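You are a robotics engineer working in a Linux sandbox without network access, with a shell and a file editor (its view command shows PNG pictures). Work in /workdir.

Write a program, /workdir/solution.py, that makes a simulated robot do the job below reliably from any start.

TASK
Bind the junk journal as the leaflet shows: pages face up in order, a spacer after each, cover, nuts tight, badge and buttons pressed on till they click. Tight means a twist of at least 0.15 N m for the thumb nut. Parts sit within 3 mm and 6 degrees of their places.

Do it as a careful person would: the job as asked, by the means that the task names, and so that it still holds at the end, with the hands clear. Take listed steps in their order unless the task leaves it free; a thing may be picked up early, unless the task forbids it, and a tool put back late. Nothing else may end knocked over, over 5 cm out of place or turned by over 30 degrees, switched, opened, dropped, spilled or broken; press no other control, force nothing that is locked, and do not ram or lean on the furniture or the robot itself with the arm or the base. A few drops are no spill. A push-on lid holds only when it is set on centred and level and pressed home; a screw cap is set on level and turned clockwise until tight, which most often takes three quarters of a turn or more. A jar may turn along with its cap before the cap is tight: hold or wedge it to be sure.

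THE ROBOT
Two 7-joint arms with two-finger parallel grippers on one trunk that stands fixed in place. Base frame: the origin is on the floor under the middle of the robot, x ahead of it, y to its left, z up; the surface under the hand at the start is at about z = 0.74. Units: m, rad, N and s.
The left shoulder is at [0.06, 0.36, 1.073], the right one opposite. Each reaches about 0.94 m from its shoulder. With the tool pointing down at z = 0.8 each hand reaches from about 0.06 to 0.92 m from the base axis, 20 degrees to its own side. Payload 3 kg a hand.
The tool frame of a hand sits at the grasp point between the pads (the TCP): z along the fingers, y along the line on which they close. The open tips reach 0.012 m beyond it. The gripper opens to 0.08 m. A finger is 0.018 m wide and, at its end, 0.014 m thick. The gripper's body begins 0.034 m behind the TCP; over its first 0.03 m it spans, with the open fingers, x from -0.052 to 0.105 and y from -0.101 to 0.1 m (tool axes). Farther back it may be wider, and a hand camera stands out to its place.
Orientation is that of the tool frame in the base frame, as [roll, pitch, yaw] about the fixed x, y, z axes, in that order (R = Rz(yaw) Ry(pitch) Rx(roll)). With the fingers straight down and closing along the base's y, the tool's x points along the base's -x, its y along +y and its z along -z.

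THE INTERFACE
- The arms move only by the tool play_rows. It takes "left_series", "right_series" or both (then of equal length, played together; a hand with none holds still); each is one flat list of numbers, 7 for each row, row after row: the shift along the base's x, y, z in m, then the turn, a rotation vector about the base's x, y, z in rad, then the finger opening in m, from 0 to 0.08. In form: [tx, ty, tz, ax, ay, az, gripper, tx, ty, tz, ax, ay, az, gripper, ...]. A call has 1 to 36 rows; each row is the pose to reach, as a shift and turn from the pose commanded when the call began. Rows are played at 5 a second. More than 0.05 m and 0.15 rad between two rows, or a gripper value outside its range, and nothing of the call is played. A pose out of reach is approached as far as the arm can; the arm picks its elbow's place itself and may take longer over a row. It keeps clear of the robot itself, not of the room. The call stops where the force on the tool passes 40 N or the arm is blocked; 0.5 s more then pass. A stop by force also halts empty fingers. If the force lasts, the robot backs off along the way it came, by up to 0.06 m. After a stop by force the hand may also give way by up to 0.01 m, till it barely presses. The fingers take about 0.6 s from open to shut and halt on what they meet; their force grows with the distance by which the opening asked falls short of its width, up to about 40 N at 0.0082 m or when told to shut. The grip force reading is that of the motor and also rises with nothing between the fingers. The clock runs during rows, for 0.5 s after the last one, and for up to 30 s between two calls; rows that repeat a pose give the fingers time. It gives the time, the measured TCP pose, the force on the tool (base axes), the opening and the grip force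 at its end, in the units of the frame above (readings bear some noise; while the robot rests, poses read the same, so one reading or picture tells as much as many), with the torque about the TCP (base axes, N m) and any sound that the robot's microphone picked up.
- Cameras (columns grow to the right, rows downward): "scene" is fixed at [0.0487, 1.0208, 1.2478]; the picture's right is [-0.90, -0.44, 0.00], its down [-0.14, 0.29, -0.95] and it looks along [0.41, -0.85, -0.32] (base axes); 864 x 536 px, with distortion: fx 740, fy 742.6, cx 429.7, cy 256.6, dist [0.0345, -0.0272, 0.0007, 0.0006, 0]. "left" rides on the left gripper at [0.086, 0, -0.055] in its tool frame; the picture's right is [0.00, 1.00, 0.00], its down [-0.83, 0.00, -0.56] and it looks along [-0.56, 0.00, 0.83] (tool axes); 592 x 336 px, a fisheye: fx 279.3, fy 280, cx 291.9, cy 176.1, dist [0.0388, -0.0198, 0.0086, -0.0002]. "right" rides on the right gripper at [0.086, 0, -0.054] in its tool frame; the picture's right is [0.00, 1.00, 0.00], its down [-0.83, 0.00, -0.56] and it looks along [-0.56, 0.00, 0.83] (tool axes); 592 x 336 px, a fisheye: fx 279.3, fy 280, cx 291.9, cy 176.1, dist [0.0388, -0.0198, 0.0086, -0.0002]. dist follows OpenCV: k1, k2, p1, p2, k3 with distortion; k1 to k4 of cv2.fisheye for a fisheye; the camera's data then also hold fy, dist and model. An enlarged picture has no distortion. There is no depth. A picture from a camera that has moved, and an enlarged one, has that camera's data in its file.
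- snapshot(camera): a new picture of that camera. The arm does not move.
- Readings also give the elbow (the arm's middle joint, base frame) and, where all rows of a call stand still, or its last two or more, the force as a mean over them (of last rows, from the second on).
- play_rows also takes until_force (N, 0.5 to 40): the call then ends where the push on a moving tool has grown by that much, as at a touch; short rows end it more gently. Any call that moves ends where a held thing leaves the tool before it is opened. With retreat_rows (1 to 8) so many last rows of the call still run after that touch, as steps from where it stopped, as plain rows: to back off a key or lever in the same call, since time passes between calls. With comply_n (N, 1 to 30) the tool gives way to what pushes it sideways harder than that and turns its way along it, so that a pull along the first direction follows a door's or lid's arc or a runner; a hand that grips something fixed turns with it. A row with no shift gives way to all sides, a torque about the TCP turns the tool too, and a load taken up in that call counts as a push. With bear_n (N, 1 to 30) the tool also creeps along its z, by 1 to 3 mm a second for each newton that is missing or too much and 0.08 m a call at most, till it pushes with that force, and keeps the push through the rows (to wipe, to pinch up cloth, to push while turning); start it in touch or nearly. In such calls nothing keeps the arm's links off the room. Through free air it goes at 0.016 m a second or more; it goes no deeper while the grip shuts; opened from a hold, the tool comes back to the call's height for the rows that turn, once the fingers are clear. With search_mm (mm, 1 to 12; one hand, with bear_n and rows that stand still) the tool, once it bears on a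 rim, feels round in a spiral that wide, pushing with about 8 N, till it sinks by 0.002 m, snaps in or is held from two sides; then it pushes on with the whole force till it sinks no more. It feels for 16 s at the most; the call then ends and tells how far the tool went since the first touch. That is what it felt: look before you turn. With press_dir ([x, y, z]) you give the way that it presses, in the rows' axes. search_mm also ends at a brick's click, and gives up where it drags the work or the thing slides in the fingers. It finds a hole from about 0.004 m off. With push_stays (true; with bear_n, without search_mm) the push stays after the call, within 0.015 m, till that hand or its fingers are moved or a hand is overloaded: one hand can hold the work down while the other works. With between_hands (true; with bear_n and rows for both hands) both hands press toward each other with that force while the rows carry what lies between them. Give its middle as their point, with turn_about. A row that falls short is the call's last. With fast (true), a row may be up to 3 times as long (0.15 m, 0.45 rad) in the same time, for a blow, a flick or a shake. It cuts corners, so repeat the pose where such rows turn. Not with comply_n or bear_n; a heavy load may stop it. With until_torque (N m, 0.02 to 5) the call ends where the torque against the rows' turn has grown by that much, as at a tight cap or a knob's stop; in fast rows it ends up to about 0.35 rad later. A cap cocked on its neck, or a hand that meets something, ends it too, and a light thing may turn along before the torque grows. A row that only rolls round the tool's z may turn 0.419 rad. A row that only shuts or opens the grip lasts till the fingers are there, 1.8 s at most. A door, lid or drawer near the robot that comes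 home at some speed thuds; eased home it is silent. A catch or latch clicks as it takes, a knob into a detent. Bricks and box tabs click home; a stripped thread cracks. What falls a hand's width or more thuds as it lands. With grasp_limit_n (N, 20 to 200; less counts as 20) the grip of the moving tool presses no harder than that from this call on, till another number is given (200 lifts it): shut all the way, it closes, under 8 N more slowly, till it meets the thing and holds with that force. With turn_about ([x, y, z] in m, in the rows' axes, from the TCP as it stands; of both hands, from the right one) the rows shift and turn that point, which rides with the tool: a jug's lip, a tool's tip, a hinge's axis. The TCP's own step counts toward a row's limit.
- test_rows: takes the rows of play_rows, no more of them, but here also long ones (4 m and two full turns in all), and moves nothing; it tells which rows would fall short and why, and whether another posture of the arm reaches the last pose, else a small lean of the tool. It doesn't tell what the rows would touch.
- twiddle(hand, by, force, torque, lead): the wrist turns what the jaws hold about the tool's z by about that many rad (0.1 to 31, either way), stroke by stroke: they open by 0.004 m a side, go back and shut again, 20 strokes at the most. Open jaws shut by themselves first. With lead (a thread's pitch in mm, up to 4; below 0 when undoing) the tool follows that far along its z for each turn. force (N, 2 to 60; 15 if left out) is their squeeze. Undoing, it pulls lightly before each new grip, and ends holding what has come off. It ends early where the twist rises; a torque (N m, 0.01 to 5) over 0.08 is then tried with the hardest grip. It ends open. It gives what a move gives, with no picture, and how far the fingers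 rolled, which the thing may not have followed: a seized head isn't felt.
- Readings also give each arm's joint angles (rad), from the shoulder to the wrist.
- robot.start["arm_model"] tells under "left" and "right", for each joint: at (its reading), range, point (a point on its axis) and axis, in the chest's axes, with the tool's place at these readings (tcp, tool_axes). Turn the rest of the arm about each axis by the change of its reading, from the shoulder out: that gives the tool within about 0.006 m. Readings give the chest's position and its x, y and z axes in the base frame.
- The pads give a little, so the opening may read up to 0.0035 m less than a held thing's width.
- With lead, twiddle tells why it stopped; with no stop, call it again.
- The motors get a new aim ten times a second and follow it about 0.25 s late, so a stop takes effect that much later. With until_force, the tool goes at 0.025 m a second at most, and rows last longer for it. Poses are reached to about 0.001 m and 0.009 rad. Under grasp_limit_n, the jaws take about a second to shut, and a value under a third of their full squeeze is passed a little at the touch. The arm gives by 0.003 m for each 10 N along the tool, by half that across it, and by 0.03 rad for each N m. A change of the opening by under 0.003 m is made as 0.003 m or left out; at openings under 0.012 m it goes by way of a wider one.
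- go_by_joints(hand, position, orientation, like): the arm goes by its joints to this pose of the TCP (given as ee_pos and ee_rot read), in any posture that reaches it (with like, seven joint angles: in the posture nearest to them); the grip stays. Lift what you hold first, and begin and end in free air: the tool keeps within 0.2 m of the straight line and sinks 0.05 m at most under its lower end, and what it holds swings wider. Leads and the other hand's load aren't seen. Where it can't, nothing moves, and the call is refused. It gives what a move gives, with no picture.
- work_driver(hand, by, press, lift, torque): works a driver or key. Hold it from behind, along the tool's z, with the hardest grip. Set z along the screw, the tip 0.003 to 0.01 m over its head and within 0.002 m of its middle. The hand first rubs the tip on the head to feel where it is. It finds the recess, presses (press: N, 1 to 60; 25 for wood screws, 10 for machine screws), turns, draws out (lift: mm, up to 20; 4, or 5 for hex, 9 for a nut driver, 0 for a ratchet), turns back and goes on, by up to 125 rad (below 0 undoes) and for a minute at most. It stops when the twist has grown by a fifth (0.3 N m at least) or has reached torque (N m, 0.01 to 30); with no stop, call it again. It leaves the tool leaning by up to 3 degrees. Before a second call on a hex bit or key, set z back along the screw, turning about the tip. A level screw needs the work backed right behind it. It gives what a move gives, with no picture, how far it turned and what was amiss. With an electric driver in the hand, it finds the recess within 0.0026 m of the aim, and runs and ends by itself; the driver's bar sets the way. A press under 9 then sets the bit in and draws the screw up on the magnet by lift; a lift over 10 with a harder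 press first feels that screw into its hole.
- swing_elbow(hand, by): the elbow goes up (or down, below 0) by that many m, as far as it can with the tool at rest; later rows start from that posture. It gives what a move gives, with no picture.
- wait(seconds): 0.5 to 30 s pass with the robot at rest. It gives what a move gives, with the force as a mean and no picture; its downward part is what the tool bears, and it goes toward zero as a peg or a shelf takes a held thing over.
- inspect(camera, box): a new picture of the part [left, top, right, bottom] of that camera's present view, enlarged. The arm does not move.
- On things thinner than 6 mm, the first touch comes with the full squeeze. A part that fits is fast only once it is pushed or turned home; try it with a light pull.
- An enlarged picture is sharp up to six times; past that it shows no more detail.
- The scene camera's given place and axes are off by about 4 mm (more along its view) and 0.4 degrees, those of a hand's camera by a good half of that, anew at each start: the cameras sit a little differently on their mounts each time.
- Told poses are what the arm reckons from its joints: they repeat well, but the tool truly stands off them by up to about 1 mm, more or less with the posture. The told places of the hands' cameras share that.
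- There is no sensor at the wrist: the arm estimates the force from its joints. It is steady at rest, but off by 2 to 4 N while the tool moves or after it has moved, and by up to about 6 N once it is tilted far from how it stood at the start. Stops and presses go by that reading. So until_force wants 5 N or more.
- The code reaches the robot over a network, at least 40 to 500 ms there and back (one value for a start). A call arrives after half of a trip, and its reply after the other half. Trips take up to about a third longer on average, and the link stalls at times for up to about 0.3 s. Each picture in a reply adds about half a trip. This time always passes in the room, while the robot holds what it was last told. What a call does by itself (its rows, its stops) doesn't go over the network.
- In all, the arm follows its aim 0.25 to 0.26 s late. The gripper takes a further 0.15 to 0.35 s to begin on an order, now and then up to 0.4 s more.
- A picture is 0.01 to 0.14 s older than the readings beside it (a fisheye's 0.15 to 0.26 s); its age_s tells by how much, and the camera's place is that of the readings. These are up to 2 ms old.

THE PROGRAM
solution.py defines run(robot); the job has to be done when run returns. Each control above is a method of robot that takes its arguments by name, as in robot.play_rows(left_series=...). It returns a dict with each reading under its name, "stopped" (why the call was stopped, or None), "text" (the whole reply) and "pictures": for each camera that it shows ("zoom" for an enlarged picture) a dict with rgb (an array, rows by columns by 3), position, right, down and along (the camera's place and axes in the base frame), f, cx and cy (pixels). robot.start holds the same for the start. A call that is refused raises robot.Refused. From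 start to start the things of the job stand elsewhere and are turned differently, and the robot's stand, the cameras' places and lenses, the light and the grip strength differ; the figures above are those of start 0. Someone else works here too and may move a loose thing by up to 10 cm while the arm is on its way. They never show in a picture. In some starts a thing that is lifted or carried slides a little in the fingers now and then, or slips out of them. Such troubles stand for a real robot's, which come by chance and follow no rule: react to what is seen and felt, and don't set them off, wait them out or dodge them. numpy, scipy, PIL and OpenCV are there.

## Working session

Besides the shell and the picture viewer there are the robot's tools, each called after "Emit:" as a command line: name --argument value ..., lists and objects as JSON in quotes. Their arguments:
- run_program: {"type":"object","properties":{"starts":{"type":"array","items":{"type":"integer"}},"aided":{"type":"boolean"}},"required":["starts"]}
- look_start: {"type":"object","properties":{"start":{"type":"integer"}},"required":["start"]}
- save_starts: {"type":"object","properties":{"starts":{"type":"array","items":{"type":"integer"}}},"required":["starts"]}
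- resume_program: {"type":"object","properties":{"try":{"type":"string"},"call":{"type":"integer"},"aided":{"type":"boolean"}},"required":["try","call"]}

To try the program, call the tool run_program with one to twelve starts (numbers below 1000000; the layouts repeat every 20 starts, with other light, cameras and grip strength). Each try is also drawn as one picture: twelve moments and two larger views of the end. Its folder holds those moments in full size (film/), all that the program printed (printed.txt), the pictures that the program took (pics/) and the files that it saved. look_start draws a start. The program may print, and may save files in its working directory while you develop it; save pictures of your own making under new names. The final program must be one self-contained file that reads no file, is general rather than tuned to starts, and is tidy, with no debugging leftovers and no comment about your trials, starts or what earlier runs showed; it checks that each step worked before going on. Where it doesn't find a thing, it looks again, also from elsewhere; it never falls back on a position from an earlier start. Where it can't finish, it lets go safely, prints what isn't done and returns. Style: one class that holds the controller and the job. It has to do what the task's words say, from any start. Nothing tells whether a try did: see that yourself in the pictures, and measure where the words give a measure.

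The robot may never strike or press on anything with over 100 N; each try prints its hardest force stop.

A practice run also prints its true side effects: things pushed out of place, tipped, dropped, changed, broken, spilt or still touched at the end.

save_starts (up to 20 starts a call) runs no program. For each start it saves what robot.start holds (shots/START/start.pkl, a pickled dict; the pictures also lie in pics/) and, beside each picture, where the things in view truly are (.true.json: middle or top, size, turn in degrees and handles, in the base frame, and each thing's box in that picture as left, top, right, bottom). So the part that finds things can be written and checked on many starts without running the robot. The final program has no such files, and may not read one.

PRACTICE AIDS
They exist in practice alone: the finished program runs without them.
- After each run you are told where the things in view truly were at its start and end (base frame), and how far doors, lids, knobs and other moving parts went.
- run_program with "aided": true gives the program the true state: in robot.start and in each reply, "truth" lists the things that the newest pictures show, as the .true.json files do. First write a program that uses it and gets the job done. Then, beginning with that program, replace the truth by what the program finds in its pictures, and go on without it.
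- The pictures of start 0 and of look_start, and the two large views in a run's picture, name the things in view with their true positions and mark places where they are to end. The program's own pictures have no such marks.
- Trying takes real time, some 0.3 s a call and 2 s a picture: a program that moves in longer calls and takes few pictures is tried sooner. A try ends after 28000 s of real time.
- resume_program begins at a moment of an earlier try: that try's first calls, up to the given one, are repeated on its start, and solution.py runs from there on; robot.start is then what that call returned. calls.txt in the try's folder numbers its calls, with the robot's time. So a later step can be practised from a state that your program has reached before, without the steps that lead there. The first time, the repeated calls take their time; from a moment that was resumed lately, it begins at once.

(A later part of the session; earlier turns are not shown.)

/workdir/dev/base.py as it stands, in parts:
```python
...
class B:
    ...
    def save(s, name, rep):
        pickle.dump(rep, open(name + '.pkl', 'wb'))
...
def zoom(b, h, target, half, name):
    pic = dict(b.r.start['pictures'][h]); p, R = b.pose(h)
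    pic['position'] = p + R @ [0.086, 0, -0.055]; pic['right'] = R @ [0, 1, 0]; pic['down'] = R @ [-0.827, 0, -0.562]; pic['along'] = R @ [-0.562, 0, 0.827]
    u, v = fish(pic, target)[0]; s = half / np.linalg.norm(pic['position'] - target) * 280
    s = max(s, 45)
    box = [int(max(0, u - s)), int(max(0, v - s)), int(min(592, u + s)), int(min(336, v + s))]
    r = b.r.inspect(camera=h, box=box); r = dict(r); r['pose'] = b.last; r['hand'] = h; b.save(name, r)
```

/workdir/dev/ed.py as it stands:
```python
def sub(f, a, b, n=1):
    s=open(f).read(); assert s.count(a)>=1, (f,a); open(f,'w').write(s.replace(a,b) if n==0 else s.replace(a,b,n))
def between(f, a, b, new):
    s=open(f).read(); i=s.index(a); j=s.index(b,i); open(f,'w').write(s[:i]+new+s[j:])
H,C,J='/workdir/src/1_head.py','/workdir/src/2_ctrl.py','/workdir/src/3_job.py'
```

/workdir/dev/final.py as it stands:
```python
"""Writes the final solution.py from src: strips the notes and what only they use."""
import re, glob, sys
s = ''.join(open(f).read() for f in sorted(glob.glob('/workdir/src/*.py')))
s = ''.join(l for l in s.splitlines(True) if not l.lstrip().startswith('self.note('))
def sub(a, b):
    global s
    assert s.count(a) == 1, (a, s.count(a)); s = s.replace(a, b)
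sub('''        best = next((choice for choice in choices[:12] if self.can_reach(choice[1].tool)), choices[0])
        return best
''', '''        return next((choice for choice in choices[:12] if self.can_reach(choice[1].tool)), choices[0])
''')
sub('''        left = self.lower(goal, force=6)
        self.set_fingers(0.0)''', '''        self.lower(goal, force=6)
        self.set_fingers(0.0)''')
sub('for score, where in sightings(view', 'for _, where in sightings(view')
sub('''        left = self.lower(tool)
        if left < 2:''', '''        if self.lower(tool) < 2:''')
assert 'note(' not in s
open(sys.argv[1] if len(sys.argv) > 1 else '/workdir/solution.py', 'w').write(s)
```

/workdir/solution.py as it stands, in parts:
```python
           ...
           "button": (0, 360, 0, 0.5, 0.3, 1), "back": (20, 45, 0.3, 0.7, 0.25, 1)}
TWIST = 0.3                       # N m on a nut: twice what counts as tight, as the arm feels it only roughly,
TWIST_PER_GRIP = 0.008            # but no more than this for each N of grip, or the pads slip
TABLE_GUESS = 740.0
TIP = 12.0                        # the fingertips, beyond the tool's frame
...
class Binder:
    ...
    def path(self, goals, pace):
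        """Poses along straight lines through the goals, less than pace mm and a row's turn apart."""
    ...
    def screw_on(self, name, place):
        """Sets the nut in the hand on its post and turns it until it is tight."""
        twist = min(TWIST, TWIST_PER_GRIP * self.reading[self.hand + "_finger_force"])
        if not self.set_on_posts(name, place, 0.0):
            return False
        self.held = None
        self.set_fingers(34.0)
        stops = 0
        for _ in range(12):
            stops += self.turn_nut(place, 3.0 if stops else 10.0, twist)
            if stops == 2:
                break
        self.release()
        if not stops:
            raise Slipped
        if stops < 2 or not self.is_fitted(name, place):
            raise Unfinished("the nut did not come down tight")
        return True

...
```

View /workdir/runs/032_start819/film.png

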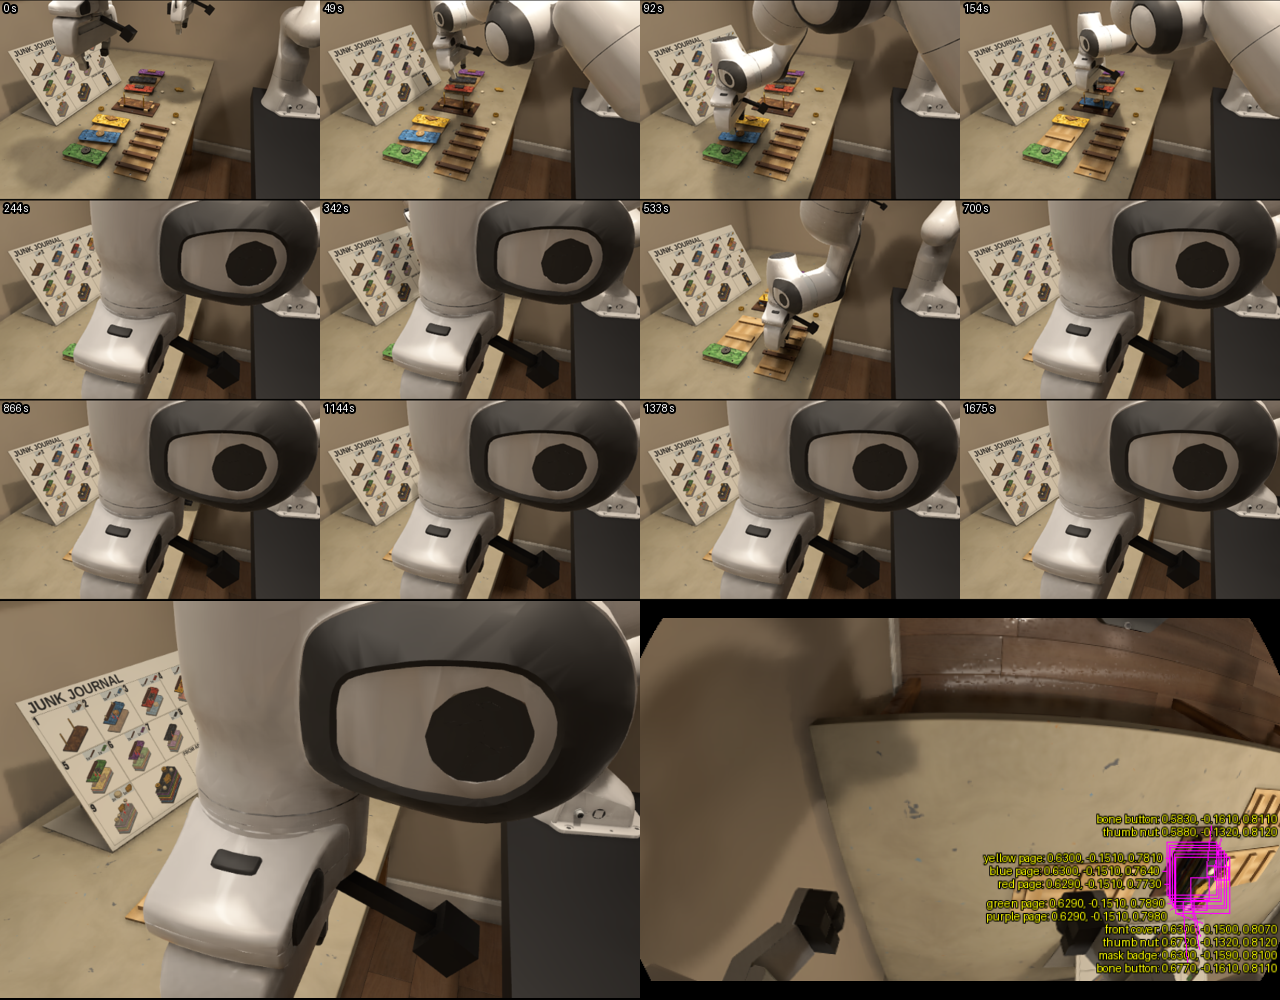

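```bash
cd /workdir; ls runs/032_start819/pics | tail -8; python3 - <<'EOF'
import glob
from PIL import Image, ImageDraw
sheet = Image.new('RGB', (4*400, 3*330), 'white')
for i, s in enumerate(range(808, 820)):
    f = sorted(glob.glob(f'/workdir/runs/032_start{s}/pics/*.png'), key=lambda p: int(p.split('/')[-1].split('_')[0]))
    z = [p for p in f if 'zoom' in p] or f
    im = Image.open(f[-1]).convert('RGB'); im.thumbnail((400, 330))
    ImageDraw.Draw(im).text((4, 4), f'{s} ' + f[-1].split('/')[-1], fill='yellow')
    sheet.paste(im, (400*(i % 4), 330*(i//4)))
sheet.save('/workdir/dev/sheet.png')
EOF
echo; echo "twist limits and last replies in the logged full run 025:"; for d in runs/025_start*; do grep twiddle $d/log.txt | tail -2 | cut -c1-200; done | head -30
```

```text
697_zoom.json
697_zoom.png
704_zoom.json
704_zoom.png
709_zoom.json
709_zoom.png
714_zoom.json
714_zoom.png

twist limits and last replies in the logged full run 025:
[987 v84]   twiddle 0.3 [ 0.06 -0.1  17.9  -0.01 -0.   -0.32] : 8.325 strokes: 5 stopped: the twist at the wrist rose to the torque asked for
[1004 v84]   twiddle 0.3 [ 0.46  0.2  18.9   0.    0.   -0.45] : 0.035 strokes: 2 stopped: the twist at the wrist rose to the torque asked for
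[1047 v83]   twiddle 0.26 [ 1.06 -0.85 18.7  -0.   -0.   -0.3 ] : 8.849 strokes: 5 stopped: the twist at the wrist rose to the torque asked for
[1064 v83]   twiddle 0.26 [-0.24 -0.25 18.7  -0.   -0.   -0.43] : 0.035 strokes: 2 stopped: the twist at the wrist rose to the torque asked for
[1208 v85]   twiddle 0.3 [-0.77  0.04 18.3   0.   -0.   -0.11] : 8.482 strokes: 5 stopped: the twist at the wrist rose to the torque asked for
[1227 v85]   twiddle 0.3 [ 0.43 -0.06 18.3  -0.   -0.   -0.21] : 0.035 strokes: 2 stopped: the twist at the wrist rose to the torque asked for
[1009 v88]   twiddle 0.3 [ 1.53  0.5  19.   -0.   -0.   -0.43] : 8.762 strokes: 5 stopped: the twist at the wrist rose to the torque asked for
[1026 v88]   twiddle 0.3 [ 0.63  0.81 20.    0.   -0.   -0.52] : 0.035 strokes: 2 stopped: the twist at the wrist rose to the torque asked for
[1131 v93]   twiddle 0.19 [-1.79 -0.69 17.9  -0.   -0.01  0.28] : 8.029 strokes: 5 stopped: the twist at the wrist rose to the torque asked for
[1148 v93]   twiddle 0.19 [-0.1   0.02 19.1  -0.01  0.    0.19] : 0.035 strokes: 2 stopped: the twist at the wrist rose to the torque asked for
[1141 v81]   twiddle 0.3 [ 0.48  0.5  18.    0.   -0.01  2.  ] : 8.622 strokes: 5 stopped: the twist at the wrist rose to the torque asked for
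[1159 v81]   twiddle 0.3 [ 0.28 -0.4  19.2   0.   -0.    1.87] : 0.035 strokes: 2 stopped: the twist at the wrist rose to the torque asked for
[1056 v80]   twiddle 0.24 [-0.84 -0.12 18.4  -0.01 -0.01 -0.08] : 8.395 strokes: 5 stopped: the twist at the wrist rose to the torque asked for
[1070 v80]   twiddle 0.24 [ 0.06 -0.22 19.4  -0.   -0.   -0.18] : 0.035 strokes: 2 stopped: the twist at the wrist rose to the torque asked for
[1084 v89]   twiddle 0.23 [-1.14  0.12 18.3  -0.    0.    0.05] : 8.308 strokes: 5 stopped: the twist at the wrist rose to the torque asked for
[1101 v89]   twiddle 0.23 [-0.24 -0.38 18.8  -0.   -0.   -0.02] : 0.035 strokes: 2 stopped: the twist at the wrist rose to the torque asked for
[1348 v122]   twiddle 0.3 [ 1.56 -0.16 17.7  -0.   -0.01 -0.29] : 8.587 strokes: 5 stopped: the twist at the wrist rose to the torque asked for
[1366 v122]   twiddle 0.3 [-0.04  1.14 18.3   0.   -0.   -0.41] : 0.035 strokes: 2 stopped: the twist at the wrist rose to the torque asked for
[1232 v89]   twiddle 0.3 [ 0.36  0.44 18.4  -0.01 -0.   -0.05] : 8.308 strokes: 5 stopped: the twist at the wrist rose to the torque asked for
[1250 v89]   twiddle 0.3 [ 0.05  1.04 19.1   0.   -0.   -0.16] : 0.035 strokes: 2 stopped: the twist at the wrist rose to the torque asked for
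[1090 v95]   twiddle 0.23 [ 0.15 -0.48 17.7  -0.    0.01  0.15] : 8.029 strokes: 5 stopped: the twist at the wrist rose to the torque asked for
[1107 v95]   twiddle 0.23 [-0.56  0.72 18.6  -0.01  0.    0.03] : 0.035 strokes: 2 stopped: the twist at the wrist rose to the torque asked for
[1035 v93]   twiddle 0.3 [-0.79 -0.21 18.1  -0.    0.   -0.47] : 8.762 strokes: 5 stopped: the twist at the wrist rose to the torque asked for
[1048 v93]   twiddle 0.3 [-0.09 -0.3  19.1  -0.    0.   -0.57] : 0.035 strokes: 2 stopped: the twist at the wrist rose to the torque asked for
```

View /workdir/dev/sheet.png

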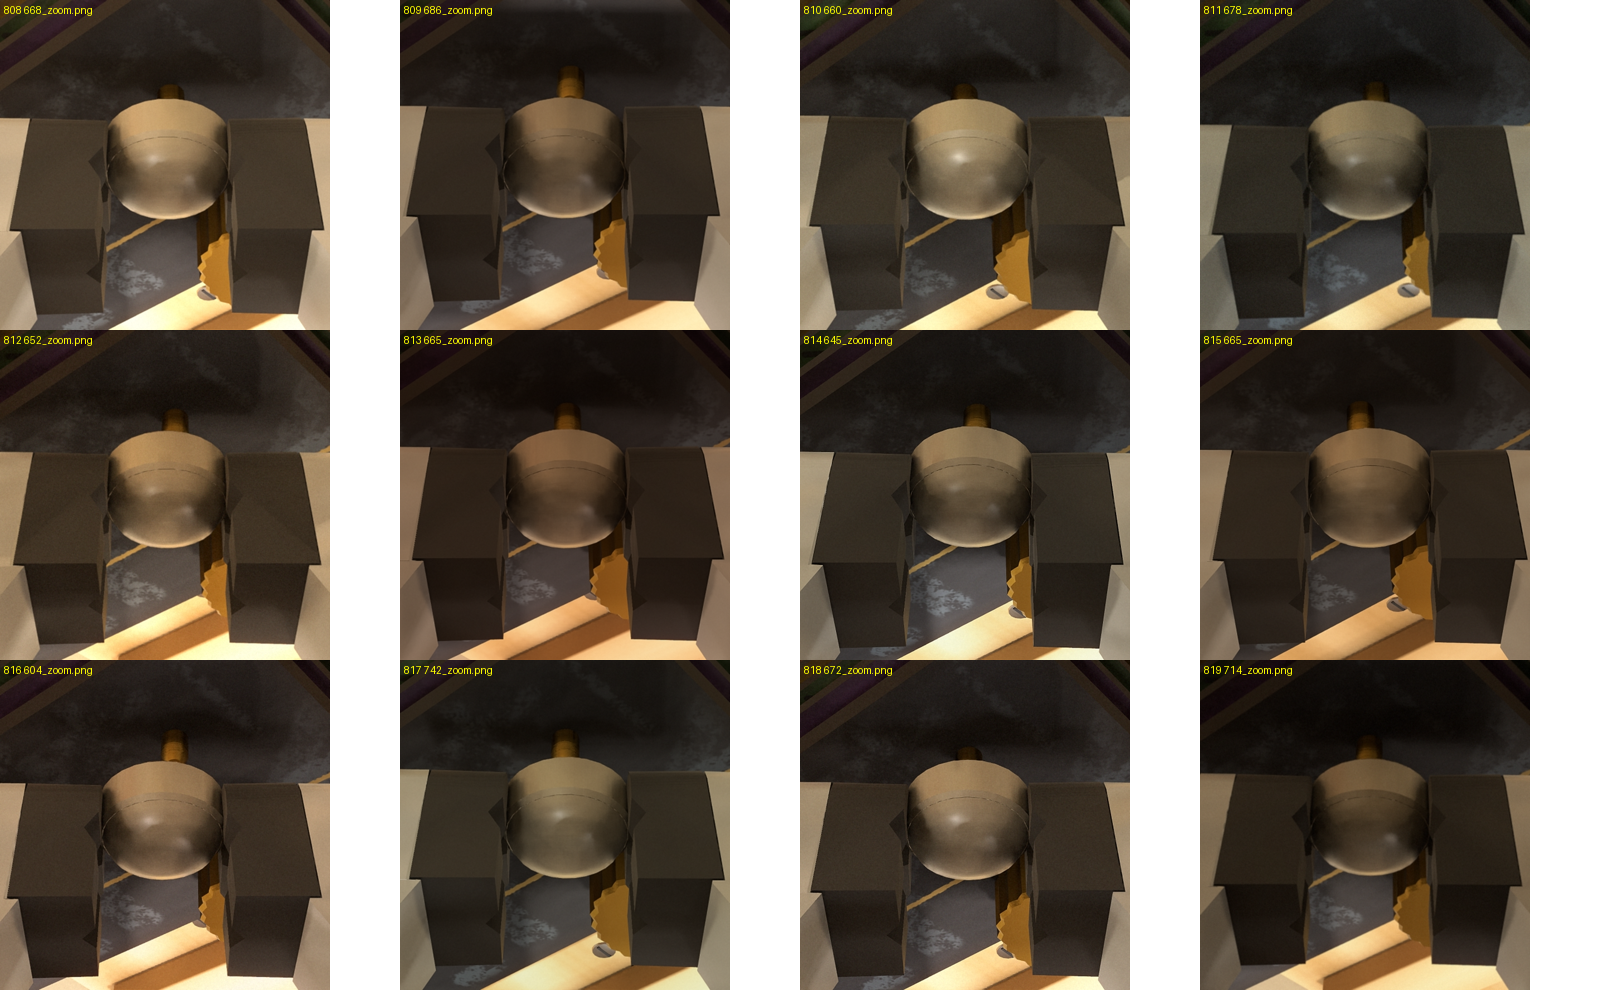

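```bash
cd /workdir; cat > /tmp/e.py <<'EOF'
import sys; sys.path.insert(0,'/workdir/dev')
from ed import *
sub(H, '''TWIST = 0.3                       # N m on a nut: twice what counts as tight, as the arm feels it only roughly,
TWIST_PER_GRIP = 0.008            # but no more than this for each N of grip, or the pads slip
''', '''TWISTS = (0.175, 0.3)             # the least and the most N m on a nut: more than counts as tight, as the arm feels it roughly
TWIST_PER_GRIP = 0.008            # N m that each N of grip bears before the pads slip
''')
sub(J, '''twist = min(TWIST, TWIST_PER_GRIP * self.reading[self.hand + "_finger_force"])''',
       '''twist = float(np.clip(TWIST_PER_GRIP * self.reading[self.hand + "_finger_force"], *TWISTS))''')
EOF
python3 /tmp/e.py && python3 dev/final.py && python3 -m py_compile solution.py && diff old/solution_032.py solution.py; grep -n "TWIST" solution.py; grep -n -E "open\(|pickle|truth|note\(" solution.py
```

```text
20,21c20,21
< TWIST = 0.3                       # N m on a nut: twice what counts as tight, as the arm feels it only roughly,
< TWIST_PER_GRIP = 0.008            # but no more than this for each N of grip, or the pads slip
---
> TWISTS = (0.175, 0.3)             # the least and the most N m on a nut: more than counts as tight, as the arm feels it roughly
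> TWIST_PER_GRIP = 0.008            # N m that each N of grip bears before the pads slip
1519c1519
<         twist = min(TWIST, TWIST_PER_GRIP * self.reading[self.hand + "_finger_force"])
---
>         twist = float(np.clip(TWIST_PER_GRIP * self.reading[self.hand + "_finger_force"], *TWISTS))
20:TWISTS = (0.175, 0.3)             # the least and the most N m on a nut: more than counts as tight, as the arm feels it roughly
21:TWIST_PER_GRIP = 0.008            # N m that each N of grip bears before the pads slip
1519:        twist = float(np.clip(TWIST_PER_GRIP * self.reading[self.hand + "_finger_force"], *TWISTS))
```

Emit:
run_program --starts '[820,821,822,823,824,825,826,827,838,839,846,851]' --aided false

```text
start 820: the program ran to its end; ended at 2005 s after 864 calls; force stops 0; side effects: none; picture: runs/033_start820/film.png
truly, at the start (base frame, m): blue page middle [0.67, 0.175, 0.758], turned -90.0 degrees; spacer strip middle [0.505, 0.275, 0.757], turned -90.0 degrees; red page middle [0.67, -0.185, 0.758], turned -90.0 degrees; spacer strip middle [0.505, 0.225, 0.757], turned -90.0 degrees; yellow page middle [0.656, 0.09, 0.758], turned -94.0 degrees; spacer strip middle [0.505, 0.175, 0.757], turned -90.0 degrees; green page middle [0.655, 0.271, 0.758], turned -92.0 degrees; spacer strip middle [0.505, 0.125, 0.757], turned -90.0 degrees; purple page middle [0.68, -0.357, 0.758], turned -86.0 degrees; spacer strip middle [0.505, 0.075, 0.757], turned -90.0 degrees; front cover middle [0.675, -0.269, 0.758], turned -83.0 degrees; thumb nut middle [0.57, 0.024, 0.746], turned -37.0 degrees; thumb nut middle [0.51, -0.116, 0.746], turned -78.0 degrees; mask badge middle [0.535, -0.463, 0.744], turned -122.0 degrees; bone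 button middle [0.553, -0.294, 0.744], turned -8.0 degrees; bone button middle [0.434, -0.232, 0.744], turned -112.0 degrees
truly, at the end (base frame, m): blue page middle [0.629, -0.05, 0.764], turned -90.0 degrees; spacer strip middle [0.63, -0.031, 0.791], turned -90.0 degrees; red page middle [0.629, -0.05, 0.773], turned -91.0 degrees; spacer strip middle [0.629, -0.031, 0.782], turned -90.0 degrees; yellow page middle [0.629, -0.05, 0.781], turned -90.0 degrees; spacer strip middle [0.63, -0.031, 0.774], turned -90.0 degrees; green page middle [0.63, -0.05, 0.789], turned -90.0 degrees; spacer strip middle [0.63, -0.031, 0.799], turned -90.0 degrees; purple page middle [0.63, -0.05, 0.798], turned -90.0 degrees; spacer strip middle [0.63, -0.031, 0.765], turned -91.0 degrees; front cover middle [0.63, -0.05, 0.807], turned -90.0 degrees; thumb nut middle [0.588, -0.031, 0.812], turned -172.0 degrees; thumb nut middle [0.672, -0.031, 0.812], turned -100.0 degrees; mask badge middle [0.63, -0.059, 0.81], turned -89.0 degrees; bone button middle [0.583, -0.061, 0.811], turned 41.0 degrees; bone button middle [0.677, -0.061, 0.811], turned -161.0 degrees
The journal is bound.

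start 821: the program ran to its end; ended at 1177 s after 561 calls; force stops 0; side effects: none; picture: runs/033_start821/film.png
truly, at the start (base frame, m): blue page middle [0.67, 0.125, 0.758], turned -90.0 degrees; spacer strip middle [0.505, 0.225, 0.757], turned -90.0 degrees; red page middle [0.668, -0.243, 0.758], turned -94.0 degrees; spacer strip middle [0.505, 0.175, 0.757], turned -90.0 degrees; yellow page middle [0.682, 0.038, 0.758], turned -100.0 degrees; spacer strip middle [0.505, 0.125, 0.757], turned -90.0 degrees; green page middle [0.677, 0.222, 0.758], turned -89.0 degrees; spacer strip middle [0.505, 0.075, 0.757], turned -90.0 degrees; purple page middle [0.686, -0.409, 0.758], turned -95.0 degrees; spacer strip middle [0.505, 0.025, 0.757], turned -90.0 degrees; front cover middle [0.666, -0.324, 0.758], turned -88.0 degrees; thumb nut middle [0.744, -0.176, 0.746], turned -113.0 degrees; thumb nut middle [0.426, -0.273, 0.746], turned 172.0 degrees; mask badge middle [0.497, -0.165, 0.744], turned -62.0 degrees; bone button middle [0.414, -0.085, 0.744], turned -6.0 degrees; bone button middle [0.438, -0.156, 0.744], turned -138.0 degrees
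truly, at the end (base frame, m): blue page middle [0.63, -0.101, 0.764], turned -90.0 degrees; spacer strip middle [0.63, -0.081, 0.765], turned -90.0 degrees; red page middle [0.63, -0.1, 0.773], turned -89.0 degrees; spacer strip middle [0.63, -0.081, 0.799], turned -90.0 degrees; yellow page middle [0.63, -0.1, 0.781], turned -90.0 degrees; spacer strip middle [0.63, -0.081, 0.774], turned -89.0 degrees; green page middle [0.63, -0.101, 0.789], turned -90.0 degrees; spacer strip middle [0.63, -0.081, 0.782], turned -90.0 degrees; purple page middle [0.63, -0.1, 0.798], turned -90.0 degrees; spacer strip middle [0.63, -0.082, 0.791], turned -90.0 degrees; front cover middle [0.63, -0.1, 0.807], turned -90.0 degrees; thumb nut middle [0.588, -0.081, 0.812], turned -170.0 degrees; thumb nut middle [0.672, -0.081, 0.812], turned 167.0 degrees; mask badge middle [0.63, -0.109, 0.81], turned -90.0 degrees; bone button middle [0.677, -0.111, 0.811], turned -65.0 degrees; bone button middle [0.583, -0.111, 0.811], turned -88.0 degrees
The journal is bound.

start 822: the program ran to its end; ended at 1176 s after 576 calls; force stops 0; side effects: none; picture: runs/033_start822/film.png
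truly, at the start (base frame, m): blue page middle [0.559, 0.175, 0.758], turned -86.0 degrees; spacer strip middle [0.405, 0.275, 0.757], turned -90.0 degrees; red page middle [0.566, -0.186, 0.758], turned -88.0 degrees; spacer strip middle [0.405, 0.225, 0.757], turned -90.0 degrees; yellow page middle [0.558, 0.086, 0.758], turned -90.0 degrees; spacer strip middle [0.405, 0.175, 0.757], turned -90.0 degrees; green page middle [0.574, 0.257, 0.758], turned -86.0 degrees; spacer strip middle [0.405, 0.125, 0.757], turned -90.0 degrees; purple page middle [0.577, -0.359, 0.758], turned -91.0 degrees; spacer strip middle [0.405, 0.075, 0.757], turned -90.0 degrees; front cover middle [0.554, -0.276, 0.758], turned -86.0 degrees; thumb nut middle [0.317, -0.019, 0.746], turned 22.0 degrees; thumb nut middle [0.364, -0.377, 0.746], turned -71.0 degrees; mask badge middle [0.333, -0.132, 0.744], turned -173.0 degrees; bone button middle [0.413, -0.355, 0.744], turned -29.0 degrees; bone button middle [0.399, -0.056, 0.744], turned 82.0 degrees
truly, at the end (base frame, m): blue page middle [0.53, -0.051, 0.764], turned -90.0 degrees; spacer strip middle [0.53, -0.031, 0.765], turned -90.0 degrees; red page middle [0.53, -0.051, 0.773], turned -90.0 degrees; spacer strip middle [0.53, -0.031, 0.799], turned -90.0 degrees; yellow page middle [0.53, -0.05, 0.781], turned -90.0 degrees; spacer strip middle [0.53, -0.032, 0.774], turned -90.0 degrees; green page middle [0.53, -0.05, 0.789], turned -90.0 degrees; spacer strip middle [0.53, -0.031, 0.782], turned -90.0 degrees; purple page middle [0.53, -0.05, 0.798], turned -90.0 degrees; spacer strip middle [0.53, -0.031, 0.791], turned -90.0 degrees; front cover middle [0.53, -0.05, 0.807], turned -90.0 degrees; thumb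 nut middle [0.488, -0.031, 0.812], turned -34.0 degrees; thumb nut middle [0.572, -0.031, 0.812], turned -80.0 degrees; mask badge middle [0.53, -0.059, 0.81], turned -90.0 degrees; bone button middle [0.483, -0.061, 0.811], turned 21.0 degrees; bone button middle [0.577, -0.061, 0.811], turned 32.0 degrees
The journal is bound.

start 823: the program ran to its end; ended at 1722 s after 791 calls; force stops 1, the hardest at 40 N; side effects: none; picture: runs/033_start823/film.png
truly, at the start (base frame, m): blue page middle [0.571, 0.069, 0.758], turned -92.0 degrees; spacer strip middle [0.405, 0.175, 0.757], turned -90.0 degrees; red page middle [0.565, -0.292, 0.758], turned -90.0 degrees; spacer strip middle [0.405, 0.125, 0.757], turned -90.0 degrees; yellow page middle [0.57, -0.015, 0.758], turned -90.0 degrees; spacer strip middle [0.405, 0.075, 0.757], turned -90.0 degrees; green page middle [0.563, 0.164, 0.758], turned -95.0 degrees; spacer strip middle [0.405, 0.025, 0.757], turned -90.0 degrees; purple page middle [0.57, -0.465, 0.758], turned -90.0 degrees; spacer strip middle [0.405, -0.025, 0.757], turned -90.0 degrees; front cover middle [0.564, -0.381, 0.758], turned -86.0 degrees; thumb nut middle [0.628, -0.081, 0.746], turned 59.0 degrees; thumb nut middle [0.339, -0.397, 0.746], turned -175.0 degrees; mask badge middle [0.541, -0.226, 0.744], turned -63.0 degrees; bone button middle [0.368, -0.204, 0.744], turned 132.0 degrees; bone button middle [0.414, -0.319, 0.744], turned 21.0 degrees
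truly, at the end (base frame, m): blue page middle [0.53, -0.151, 0.764], turned -90.0 degrees; spacer strip middle [0.529, -0.132, 0.765], turned -90.0 degrees; red page middle [0.529, -0.151, 0.773], turned -90.0 degrees; spacer strip middle [0.53, -0.131, 0.782], turned -90.0 degrees; yellow page middle [0.529, -0.15, 0.781], turned -90.0 degrees; spacer strip middle [0.529, -0.132, 0.774], turned -90.0 degrees; green page middle [0.53, -0.151, 0.789], turned -90.0 degrees; spacer strip middle [0.53, -0.132, 0.791], turned -90.0 degrees; purple page middle [0.53, -0.151, 0.798], turned -90.0 degrees; spacer strip middle [0.53, -0.132, 0.799], turned -90.0 degrees; front cover middle [0.53, -0.15, 0.807], turned -90.0 degrees; thumb nut middle [0.488, -0.132, 0.812], turned -9.0 degrees; thumb nut middle [0.572, -0.131, 0.812], turned -139.0 degrees; mask badge middle [0.53, -0.159, 0.81], turned -90.0 degrees; bone button middle [0.483, -0.162, 0.811], turned -178.0 degrees; bone button middle [0.577, -0.161, 0.811], turned -30.0 degrees
The spacer got away.
The badge got away.
The journal is bound.

start 824: the program ran to its end; ended at 1524 s after 589 calls; force stops 0; side effects: none; picture: runs/033_start824/film.png
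truly, at the start (base frame, m): blue page middle [0.62, 0.067, 0.758], turned -89.0 degrees; spacer strip middle [0.455, 0.175, 0.757], turned -90.0 degrees; red page middle [0.616, -0.285, 0.758], turned -86.0 degrees; spacer strip middle [0.455, 0.125, 0.757], turned -90.0 degrees; yellow page middle [0.629, -0.011, 0.758], turned -88.0 degrees; spacer strip middle [0.455, 0.075, 0.757], turned -90.0 degrees; green page middle [0.62, 0.165, 0.758], turned -90.0 degrees; spacer strip middle [0.455, 0.025, 0.757], turned -90.0 degrees; purple page middle [0.62, -0.465, 0.758], turned -90.0 degrees; spacer strip middle [0.455, -0.025, 0.757], turned -90.0 degrees; front cover middle [0.624, -0.368, 0.758], turned -92.0 degrees; thumb nut middle [0.4, -0.474, 0.746], turned -149.0 degrees; thumb nut middle [0.481, -0.26, 0.746], turned -131.0 degrees; mask badge middle [0.438, -0.345, 0.744], turned 103.0 degrees; bone button middle [0.362, -0.138, 0.744], turned 102.0 degrees; bone button middle [0.372, -0.404, 0.744], turned 21.0 degrees
truly, at the end (base frame, m): blue page middle [0.579, -0.15, 0.764], turned -90.0 degrees; spacer strip middle [0.58, -0.131, 0.765], turned -90.0 degrees; red page middle [0.579, -0.15, 0.772], turned -90.0 degrees; spacer strip middle [0.579, -0.131, 0.799], turned -90.0 degrees; yellow page middle [0.579, -0.15, 0.781], turned -90.0 degrees; spacer strip middle [0.579, -0.131, 0.774], turned -90.0 degrees; green page middle [0.579, -0.15, 0.789], turned -90.0 degrees; spacer strip middle [0.579, -0.131, 0.782], turned -90.0 degrees; purple page middle [0.58, -0.151, 0.798], turned -90.0 degrees; spacer strip middle [0.579, -0.131, 0.791], turned -90.0 degrees; front cover middle [0.58, -0.15, 0.807], turned -90.0 degrees; thumb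 nut middle [0.538, -0.131, 0.812], turned -178.0 degrees; thumb nut middle [0.622, -0.131, 0.812], turned -177.0 degrees; mask badge middle [0.58, -0.159, 0.81], turned -90.0 degrees; bone button middle [0.533, -0.161, 0.811], turned 142.0 degrees; bone button middle [0.627, -0.161, 0.811], turned -67.0 degrees
The journal is bound.

start 825: the program ran to its end; ended at 1285 s after 612 calls; force stops 1, the hardest at 40 N; side effects: none; picture: runs/033_start825/film.png
truly, at the start (base frame, m): blue page middle [0.52, 0.224, 0.758], turned -94.0 degrees; spacer strip middle [0.355, 0.325, 0.757], turned -90.0 degrees; red page middle [0.508, -0.141, 0.758], turned -83.0 degrees; spacer strip middle [0.355, 0.275, 0.757], turned -90.0 degrees; yellow page middle [0.516, 0.132, 0.758], turned -81.0 degrees; spacer strip middle [0.355, 0.225, 0.757], turned -90.0 degrees; green page middle [0.53, 0.308, 0.758], turned -91.0 degrees; spacer strip middle [0.355, 0.188, 0.748], turned -89.0 degrees; purple page middle [0.534, -0.316, 0.758], turned -88.0 degrees; spacer strip middle [0.355, 0.125, 0.757], turned -90.0 degrees; front cover middle [0.518, -0.226, 0.758], turned -87.0 degrees; thumb nut middle [0.495, -0.423, 0.746], turned -137.0 degrees; thumb nut middle [0.386, -0.406, 0.746], turned -59.0 degrees; mask badge middle [0.327, -0.023, 0.744], turned 60.0 degrees; bone button middle [0.438, -0.375, 0.744], turned 144.0 degrees; bone button middle [0.378, -0.179, 0.744], turned 141.0 degrees
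truly, at the end (base frame, m): blue page middle [0.479, -0.001, 0.764], turned -90.0 degrees; spacer strip middle [0.48, 0.018, 0.791], turned -90.0 degrees; red page middle [0.48, 0.0, 0.773], turned -90.0 degrees; spacer strip middle [0.48, 0.019, 0.782], turned -90.0 degrees; yellow page middle [0.48, -0.001, 0.781], turned -90.0 degrees; spacer strip middle [0.48, 0.019, 0.774], turned -90.0 degrees; green page middle [0.48, -0.001, 0.789], turned -90.0 degrees; spacer strip middle [0.48, 0.018, 0.799], turned -90.0 degrees; purple page middle [0.48, 0.0, 0.798], turned -90.0 degrees; spacer strip middle [0.479, 0.018, 0.765], turned -90.0 degrees; front cover middle [0.48, 0.0, 0.807], turned -90.0 degrees; thumb nut middle [0.438, 0.019, 0.812], turned -144.0 degrees; thumb nut middle [0.522, 0.018, 0.812], turned -77.0 degrees; mask badge middle [0.48, -0.009, 0.81], turned -90.0 degrees; bone button middle [0.433, -0.011, 0.811], turned -167.0 degrees; bone button middle [0.527, -0.011, 0.811], turned 91.0 degrees
The journal is bound.

start 826: the program ran to its end; ended at 1379 s after 617 calls; force stops 2, the hardest at 40 N; side effects: none; picture: runs/033_start826/film.png
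truly, at the start (base frame, m): blue page middle [0.526, 0.169, 0.758], turned -84.0 degrees; spacer strip middle [0.355, 0.275, 0.757], turned -90.0 degrees; red page middle [0.52, -0.185, 0.758], turned -90.0 degrees; spacer strip middle [0.355, 0.225, 0.757], turned -90.0 degrees; yellow page middle [0.508, 0.089, 0.758], turned -91.0 degrees; spacer strip middle [0.355, 0.175, 0.757], turned -90.0 degrees; green page middle [0.537, 0.255, 0.758], turned -95.0 degrees; spacer strip middle [0.355, 0.125, 0.757], turned -90.0 degrees; purple page middle [0.509, -0.367, 0.758], turned -94.0 degrees; spacer strip middle [0.355, 0.075, 0.757], turned -90.0 degrees; front cover middle [0.515, -0.281, 0.758], turned -87.0 degrees; thumb nut middle [0.413, -0.227, 0.746], turned -26.0 degrees; thumb nut middle [0.35, -0.16, 0.746], turned 69.0 degrees; mask badge middle [0.411, -0.167, 0.744], turned 136.0 degrees; bone button middle [0.276, -0.309, 0.744], turned 45.0 degrees; bone button middle [0.405, -0.322, 0.744], turned -99.0 degrees
truly, at the end (base frame, m): blue page middle [0.48, -0.051, 0.764], turned -90.0 degrees; spacer strip middle [0.48, -0.031, 0.765], turned -90.0 degrees; red page middle [0.479, -0.05, 0.773], turned -90.0 degrees; spacer strip middle [0.48, -0.031, 0.799], turned -90.0 degrees; yellow page middle [0.48, -0.05, 0.781], turned -90.0 degrees; spacer strip middle [0.479, -0.031, 0.774], turned -90.0 degrees; green page middle [0.48, -0.049, 0.789], turned -90.0 degrees; spacer strip middle [0.48, -0.031, 0.782], turned -90.0 degrees; purple page middle [0.479, -0.05, 0.798], turned -90.0 degrees; spacer strip middle [0.48, -0.03, 0.791], turned -90.0 degrees; front cover middle [0.48, -0.05, 0.807], turned -90.0 degrees; thumb nut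 middle [0.438, -0.031, 0.812], turned -60.0 degrees; thumb nut middle [0.522, -0.031, 0.812], turned 76.0 degrees; mask badge middle [0.48, -0.059, 0.81], turned -91.0 degrees; bone button middle [0.527, -0.061, 0.811], turned -26.0 degrees; bone button middle [0.433, -0.06, 0.811], turned -50.0 degrees
The journal is bound.

start 827: the program ran to its end; ended at 1275 s after 619 calls; force stops 0; side effects: none; picture: runs/033_start827/film.png
truly, at the start (base frame, m): blue page middle [0.574, 0.069, 0.758], turned -89.0 degrees; spacer strip middle [0.405, 0.175, 0.757], turned -90.0 degrees; red page middle [0.569, -0.281, 0.758], turned -89.0 degrees; spacer strip middle [0.405, 0.125, 0.757], turned -90.0 degrees; yellow page middle [0.558, -0.008, 0.758], turned -91.0 degrees; spacer strip middle [0.405, 0.075, 0.757], turned -90.0 degrees; green page middle [0.567, 0.17, 0.758], turned -96.0 degrees; spacer strip middle [0.405, 0.025, 0.757], turned -90.0 degrees; purple page middle [0.578, -0.466, 0.758], turned -93.0 degrees; spacer strip middle [0.405, -0.025, 0.757], turned -90.0 degrees; front cover middle [0.555, -0.373, 0.758], turned -83.0 degrees; thumb nut middle [0.388, -0.438, 0.746], turned -49.0 degrees; thumb nut middle [0.449, -0.251, 0.746], turned 12.0 degrees; mask badge middle [0.445, -0.368, 0.744], turned -18.0 degrees; bone button middle [0.57, -0.557, 0.744], turned -45.0 degrees; bone button middle [0.386, -0.249, 0.744], turned 132.0 degrees
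truly, at the end (base frame, m): blue page middle [0.53, -0.149, 0.764], turned -90.0 degrees; spacer strip middle [0.53, -0.131, 0.765], turned -90.0 degrees; red page middle [0.53, -0.149, 0.773], turned -90.0 degrees; spacer strip middle [0.53, -0.131, 0.799], turned -90.0 degrees; yellow page middle [0.53, -0.149, 0.781], turned -90.0 degrees; spacer strip middle [0.53, -0.13, 0.774], turned -90.0 degrees; green page middle [0.53, -0.149, 0.789], turned -90.0 degrees; spacer strip middle [0.53, -0.13, 0.782], turned -90.0 degrees; purple page middle [0.53, -0.15, 0.798], turned -90.0 degrees; spacer strip middle [0.53, -0.131, 0.791], turned -90.0 degrees; front cover middle [0.531, -0.149, 0.807], turned -90.0 degrees; thumb nut middle [0.488, -0.131, 0.812], turned -99.0 degrees; thumb nut middle [0.572, -0.131, 0.812], turned 18.0 degrees; mask badge middle [0.531, -0.158, 0.81], turned -91.0 degrees; bone button middle [0.484, -0.16, 0.811], turned -46.0 degrees; bone button middle [0.578, -0.161, 0.811], turned 71.0 degrees
The journal is bound.

start 838: the program ran to its end; ended at 1409 s after 596 calls; force stops 0; side effects: none; picture: runs/033_start838/film.png
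truly, at the start (base frame, m): blue page middle [0.755, 0.181, 0.758], turned -94.0 degrees; spacer strip middle [0.605, 0.275, 0.757], turned -90.0 degrees; red page middle [0.755, -0.187, 0.758], turned -85.0 degrees; spacer strip middle [0.605, 0.225, 0.757], turned -90.0 degrees; yellow page middle [0.778, 0.08, 0.758], turned -85.0 degrees; spacer strip middle [0.605, 0.175, 0.757], turned -90.0 degrees; green page middle [0.76, 0.272, 0.758], turned -89.0 degrees; spacer strip middle [0.605, 0.125, 0.757], turned -90.0 degrees; purple page middle [0.786, -0.361, 0.758], turned -96.0 degrees; spacer strip middle [0.605, 0.075, 0.757], turned -90.0 degrees; front cover middle [0.773, -0.27, 0.758], turned -95.0 degrees; thumb nut middle [0.518, -0.003, 0.746], turned 100.0 degrees; thumb nut middle [0.526, -0.307, 0.746], turned 38.0 degrees; mask badge middle [0.609, -0.093, 0.744], turned 80.0 degrees; bone button middle [0.808, -0.453, 0.744], turned -48.0 degrees; bone button middle [0.591, -0.032, 0.744], turned 54.0 degrees
truly, at the end (base frame, m): blue page middle [0.731, -0.05, 0.764], turned -90.0 degrees; spacer strip middle [0.73, -0.031, 0.791], turned -90.0 degrees; red page middle [0.73, -0.051, 0.773], turned -90.0 degrees; spacer strip middle [0.73, -0.031, 0.782], turned -90.0 degrees; yellow page middle [0.73, -0.051, 0.781], turned -90.0 degrees; spacer strip middle [0.73, -0.031, 0.774], turned -90.0 degrees; green page middle [0.73, -0.05, 0.789], turned -90.0 degrees; spacer strip middle [0.73, -0.031, 0.799], turned -90.0 degrees; purple page middle [0.73, -0.051, 0.798], turned -90.0 degrees; spacer strip middle [0.73, -0.032, 0.765], turned -91.0 degrees; front cover middle [0.73, -0.05, 0.807], turned -90.0 degrees; thumb nut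 middle [0.688, -0.032, 0.812], turned 77.0 degrees; thumb nut middle [0.772, -0.032, 0.812], turned -102.0 degrees; mask badge middle [0.73, -0.059, 0.81], turned -91.0 degrees; bone button middle [0.683, -0.061, 0.811], turned 62.0 degrees; bone button middle [0.777, -0.061, 0.811], turned 3.0 degrees
The journal is bound.

start 839: the program ran to its end; ended at 1407 s after 695 calls; force stops 0; side effects: none; picture: runs/033_start839/film.png
truly, at the start (base frame, m): blue page middle [0.668, 0.08, 0.758], turned -80.0 degrees; spacer strip middle [0.505, 0.175, 0.757], turned -90.0 degrees; red page middle [0.671, -0.283, 0.758], turned -84.0 degrees; spacer strip middle [0.505, 0.125, 0.757], turned -90.0 degrees; yellow page middle [0.675, -0.013, 0.758], turned -88.0 degrees; spacer strip middle [0.505, 0.075, 0.757], turned -90.0 degrees; green page middle [0.67, 0.168, 0.758], turned -92.0 degrees; spacer strip middle [0.505, 0.025, 0.757], turned -90.0 degrees; purple page middle [0.675, -0.469, 0.758], turned -86.0 degrees; spacer strip middle [0.505, -0.025, 0.757], turned -90.0 degrees; front cover middle [0.687, -0.373, 0.758], turned -83.0 degrees; thumb nut middle [0.757, -0.084, 0.746], turned 160.0 degrees; thumb nut middle [0.455, -0.136, 0.746], turned -122.0 degrees; mask badge middle [0.494, -0.349, 0.744], turned 77.0 degrees; bone button middle [0.45, -0.087, 0.744], turned 128.0 degrees; bone button middle [0.563, -0.304, 0.744], turned -144.0 degrees
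truly, at the end (base frame, m): blue page middle [0.63, -0.151, 0.764], turned -90.0 degrees; spacer strip middle [0.631, -0.132, 0.765], turned -90.0 degrees; red page middle [0.63, -0.15, 0.773], turned -89.0 degrees; spacer strip middle [0.63, -0.132, 0.799], turned -90.0 degrees; yellow page middle [0.629, -0.151, 0.781], turned -90.0 degrees; spacer strip middle [0.63, -0.131, 0.774], turned -89.0 degrees; green page middle [0.63, -0.151, 0.789], turned -90.0 degrees; spacer strip middle [0.629, -0.132, 0.782], turned -90.0 degrees; purple page middle [0.63, -0.151, 0.798], turned -90.0 degrees; spacer strip middle [0.63, -0.132, 0.791], turned -90.0 degrees; front cover middle [0.63, -0.15, 0.807], turned -90.0 degrees; thumb nut middle [0.588, -0.131, 0.812], turned 120.0 degrees; thumb nut middle [0.672, -0.131, 0.812], turned -154.0 degrees; mask badge middle [0.63, -0.159, 0.81], turned -91.0 degrees; bone button middle [0.583, -0.161, 0.811], turned -172.0 degrees; bone button middle [0.677, -0.161, 0.811], turned -113.0 degrees
The green page got away.
The purple page got away.
The button got away.
The journal is bound.

start 846: the program ran to its end; ended at 1539 s after 657 calls; force stops 0; side effects: none; picture: runs/033_start846/film.png
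truly, at the start (base frame, m): blue page middle [0.526, 0.169, 0.758], turned -84.0 degrees; spacer strip middle [0.355, 0.275, 0.757], turned -90.0 degrees; red page middle [0.52, -0.185, 0.758], turned -90.0 degrees; spacer strip middle [0.355, 0.225, 0.757], turned -90.0 degrees; yellow page middle [0.508, 0.089, 0.758], turned -91.0 degrees; spacer strip middle [0.355, 0.175, 0.757], turned -90.0 degrees; green page middle [0.537, 0.255, 0.758], turned -95.0 degrees; spacer strip middle [0.355, 0.125, 0.757], turned -90.0 degrees; purple page middle [0.509, -0.367, 0.758], turned -94.0 degrees; spacer strip middle [0.355, 0.075, 0.757], turned -90.0 degrees; front cover middle [0.515, -0.281, 0.758], turned -87.0 degrees; thumb nut middle [0.413, -0.227, 0.746], turned -26.0 degrees; thumb nut middle [0.35, -0.16, 0.746], turned 69.0 degrees; mask badge middle [0.411, -0.167, 0.744], turned 136.0 degrees; bone button middle [0.276, -0.309, 0.744], turned 45.0 degrees; bone button middle [0.405, -0.322, 0.744], turned -99.0 degrees
truly, at the end (base frame, m): blue page middle [0.48, -0.05, 0.764], turned -90.0 degrees; spacer strip middle [0.479, -0.032, 0.765], turned -90.0 degrees; red page middle [0.48, -0.05, 0.773], turned -90.0 degrees; spacer strip middle [0.48, -0.031, 0.799], turned -90.0 degrees; yellow page middle [0.479, -0.05, 0.781], turned -90.0 degrees; spacer strip middle [0.48, -0.031, 0.774], turned -90.0 degrees; green page middle [0.48, -0.05, 0.789], turned -90.0 degrees; spacer strip middle [0.48, -0.031, 0.782], turned -90.0 degrees; purple page middle [0.48, -0.05, 0.798], turned -90.0 degrees; spacer strip middle [0.48, -0.031, 0.791], turned -90.0 degrees; front cover middle [0.48, -0.05, 0.807], turned -90.0 degrees; thumb nut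 middle [0.438, -0.031, 0.812], turned -36.0 degrees; thumb nut middle [0.522, -0.031, 0.812], turned 85.0 degrees; mask badge middle [0.48, -0.059, 0.81], turned -90.0 degrees; bone button middle [0.527, -0.061, 0.811], turned -25.0 degrees; bone button middle [0.433, -0.061, 0.811], turned -39.0 degrees
The green page got away.
The journal is bound.

start 851: the program ran to its end; ended at 1253 s after 612 calls; force stops 0; side effects: none; picture: runs/033_start851/film.png
truly, at the start (base frame, m): blue page middle [0.508, 0.075, 0.758], turned -94.0 degrees; spacer strip middle [0.355, 0.175, 0.757], turned -90.0 degrees; red page middle [0.52, -0.285, 0.758], turned -90.0 degrees; spacer strip middle [0.355, 0.125, 0.757], turned -90.0 degrees; yellow page middle [0.528, -0.011, 0.758], turned -93.0 degrees; spacer strip middle [0.355, 0.075, 0.757], turned -90.0 degrees; green page middle [0.52, 0.165, 0.758], turned -88.0 degrees; spacer strip middle [0.355, 0.025, 0.757], turned -90.0 degrees; purple page middle [0.535, -0.459, 0.758], turned -98.0 degrees; spacer strip middle [0.355, -0.025, 0.757], turned -90.0 degrees; front cover middle [0.514, -0.369, 0.758], turned -82.0 degrees; thumb nut middle [0.409, -0.357, 0.746], turned 140.0 degrees; thumb nut middle [0.56, -0.586, 0.746], turned -51.0 degrees; mask badge middle [0.294, -0.448, 0.744], turned 94.0 degrees; bone button middle [0.409, -0.312, 0.744], turned 62.0 degrees; bone button middle [0.323, -0.185, 0.744], turned -47.0 degrees
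truly, at the end (base frame, m): blue page middle [0.481, -0.15, 0.764], turned -90.0 degrees; spacer strip middle [0.48, -0.131, 0.765], turned -90.0 degrees; red page middle [0.481, -0.15, 0.773], turned -90.0 degrees; spacer strip middle [0.48, -0.131, 0.799], turned -90.0 degrees; yellow page middle [0.48, -0.15, 0.781], turned -90.0 degrees; spacer strip middle [0.479, -0.131, 0.774], turned -90.0 degrees; green page middle [0.48, -0.15, 0.789], turned -90.0 degrees; spacer strip middle [0.48, -0.131, 0.782], turned -90.0 degrees; purple page middle [0.481, -0.15, 0.798], turned -90.0 degrees; spacer strip middle [0.48, -0.131, 0.791], turned -90.0 degrees; front cover middle [0.481, -0.15, 0.807], turned -90.0 degrees; thumb nut middle [0.522, -0.131, 0.812], turned 98.0 degrees; thumb nut middle [0.438, -0.131, 0.812], turned -74.0 degrees; mask badge middle [0.481, -0.159, 0.81], turned -90.0 degrees; bone button middle [0.528, -0.16, 0.811], turned 12.0 degrees; bone button middle [0.434, -0.161, 0.811], turned 3.0 degrees
The journal is bound.
```

```bash
cd /workdir; cmp solution.py runs/033_start820/solution.py && echo "solution.py is the file that ran"; cp solution.py old/solution_033.py; for s in 820 821; do echo "== $s: calls per 200 s (inspect/twiddle/all)"; awk '{b=int($2/200); n[b]++; if($4=="inspect") i[b]++; if($4=="twiddle") t[b]++} END{for(k=0;k<=10;k++) if(n[k]) printf "%d:%d/%d/%d ", k*200, i[k], t[k], n[k]; print ""}' runs/033_start$s/calls.txt; done
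python3 - <<'EOF'
import glob
from PIL import Image, ImageDraw
f = sorted(glob.glob('/workdir/runs/033_start820/pics/*zoom.png'), key=lambda p: int(p.split('/')[-1].split('_')[0]))
print(len(f))
f = f[12:]
cols = 16; w, h = 120, 100
sheet = Image.new('RGB', (cols*w, h*((len(f)+cols-1)//cols)), 'white')
for i, p in enumerate(f):
    im = Image.open(p).convert('RGB'); im.thumbnail((w, h))
    ImageDraw.Draw(im).text((2, 2), p.split('/')[-1].split('_')[0], fill='cyan')
    sheet.paste(im, (w*(i % cols), h*(i//cols)))
sheet.save('/workdir/dev/sheet.png')
EOF
```

```text
solution.py is the file that ran
== 820: calls per 200 s (inspect/twiddle/all)
0:27/0/108 200:21/0/116 400:22/0/103 600:16/1/87 800:9/4/36 1000:22/1/71 1200:11/4/53 1400:11/0/83 1600:15/0/97 1800:19/0/108 2000:0/0/2 
== 821: calls per 200 s (inspect/twiddle/all)
0:31/0/119 200:25/0/139 400:21/0/120 600:4/5/39 800:1/4/31 1000:19/1/113 
173
```

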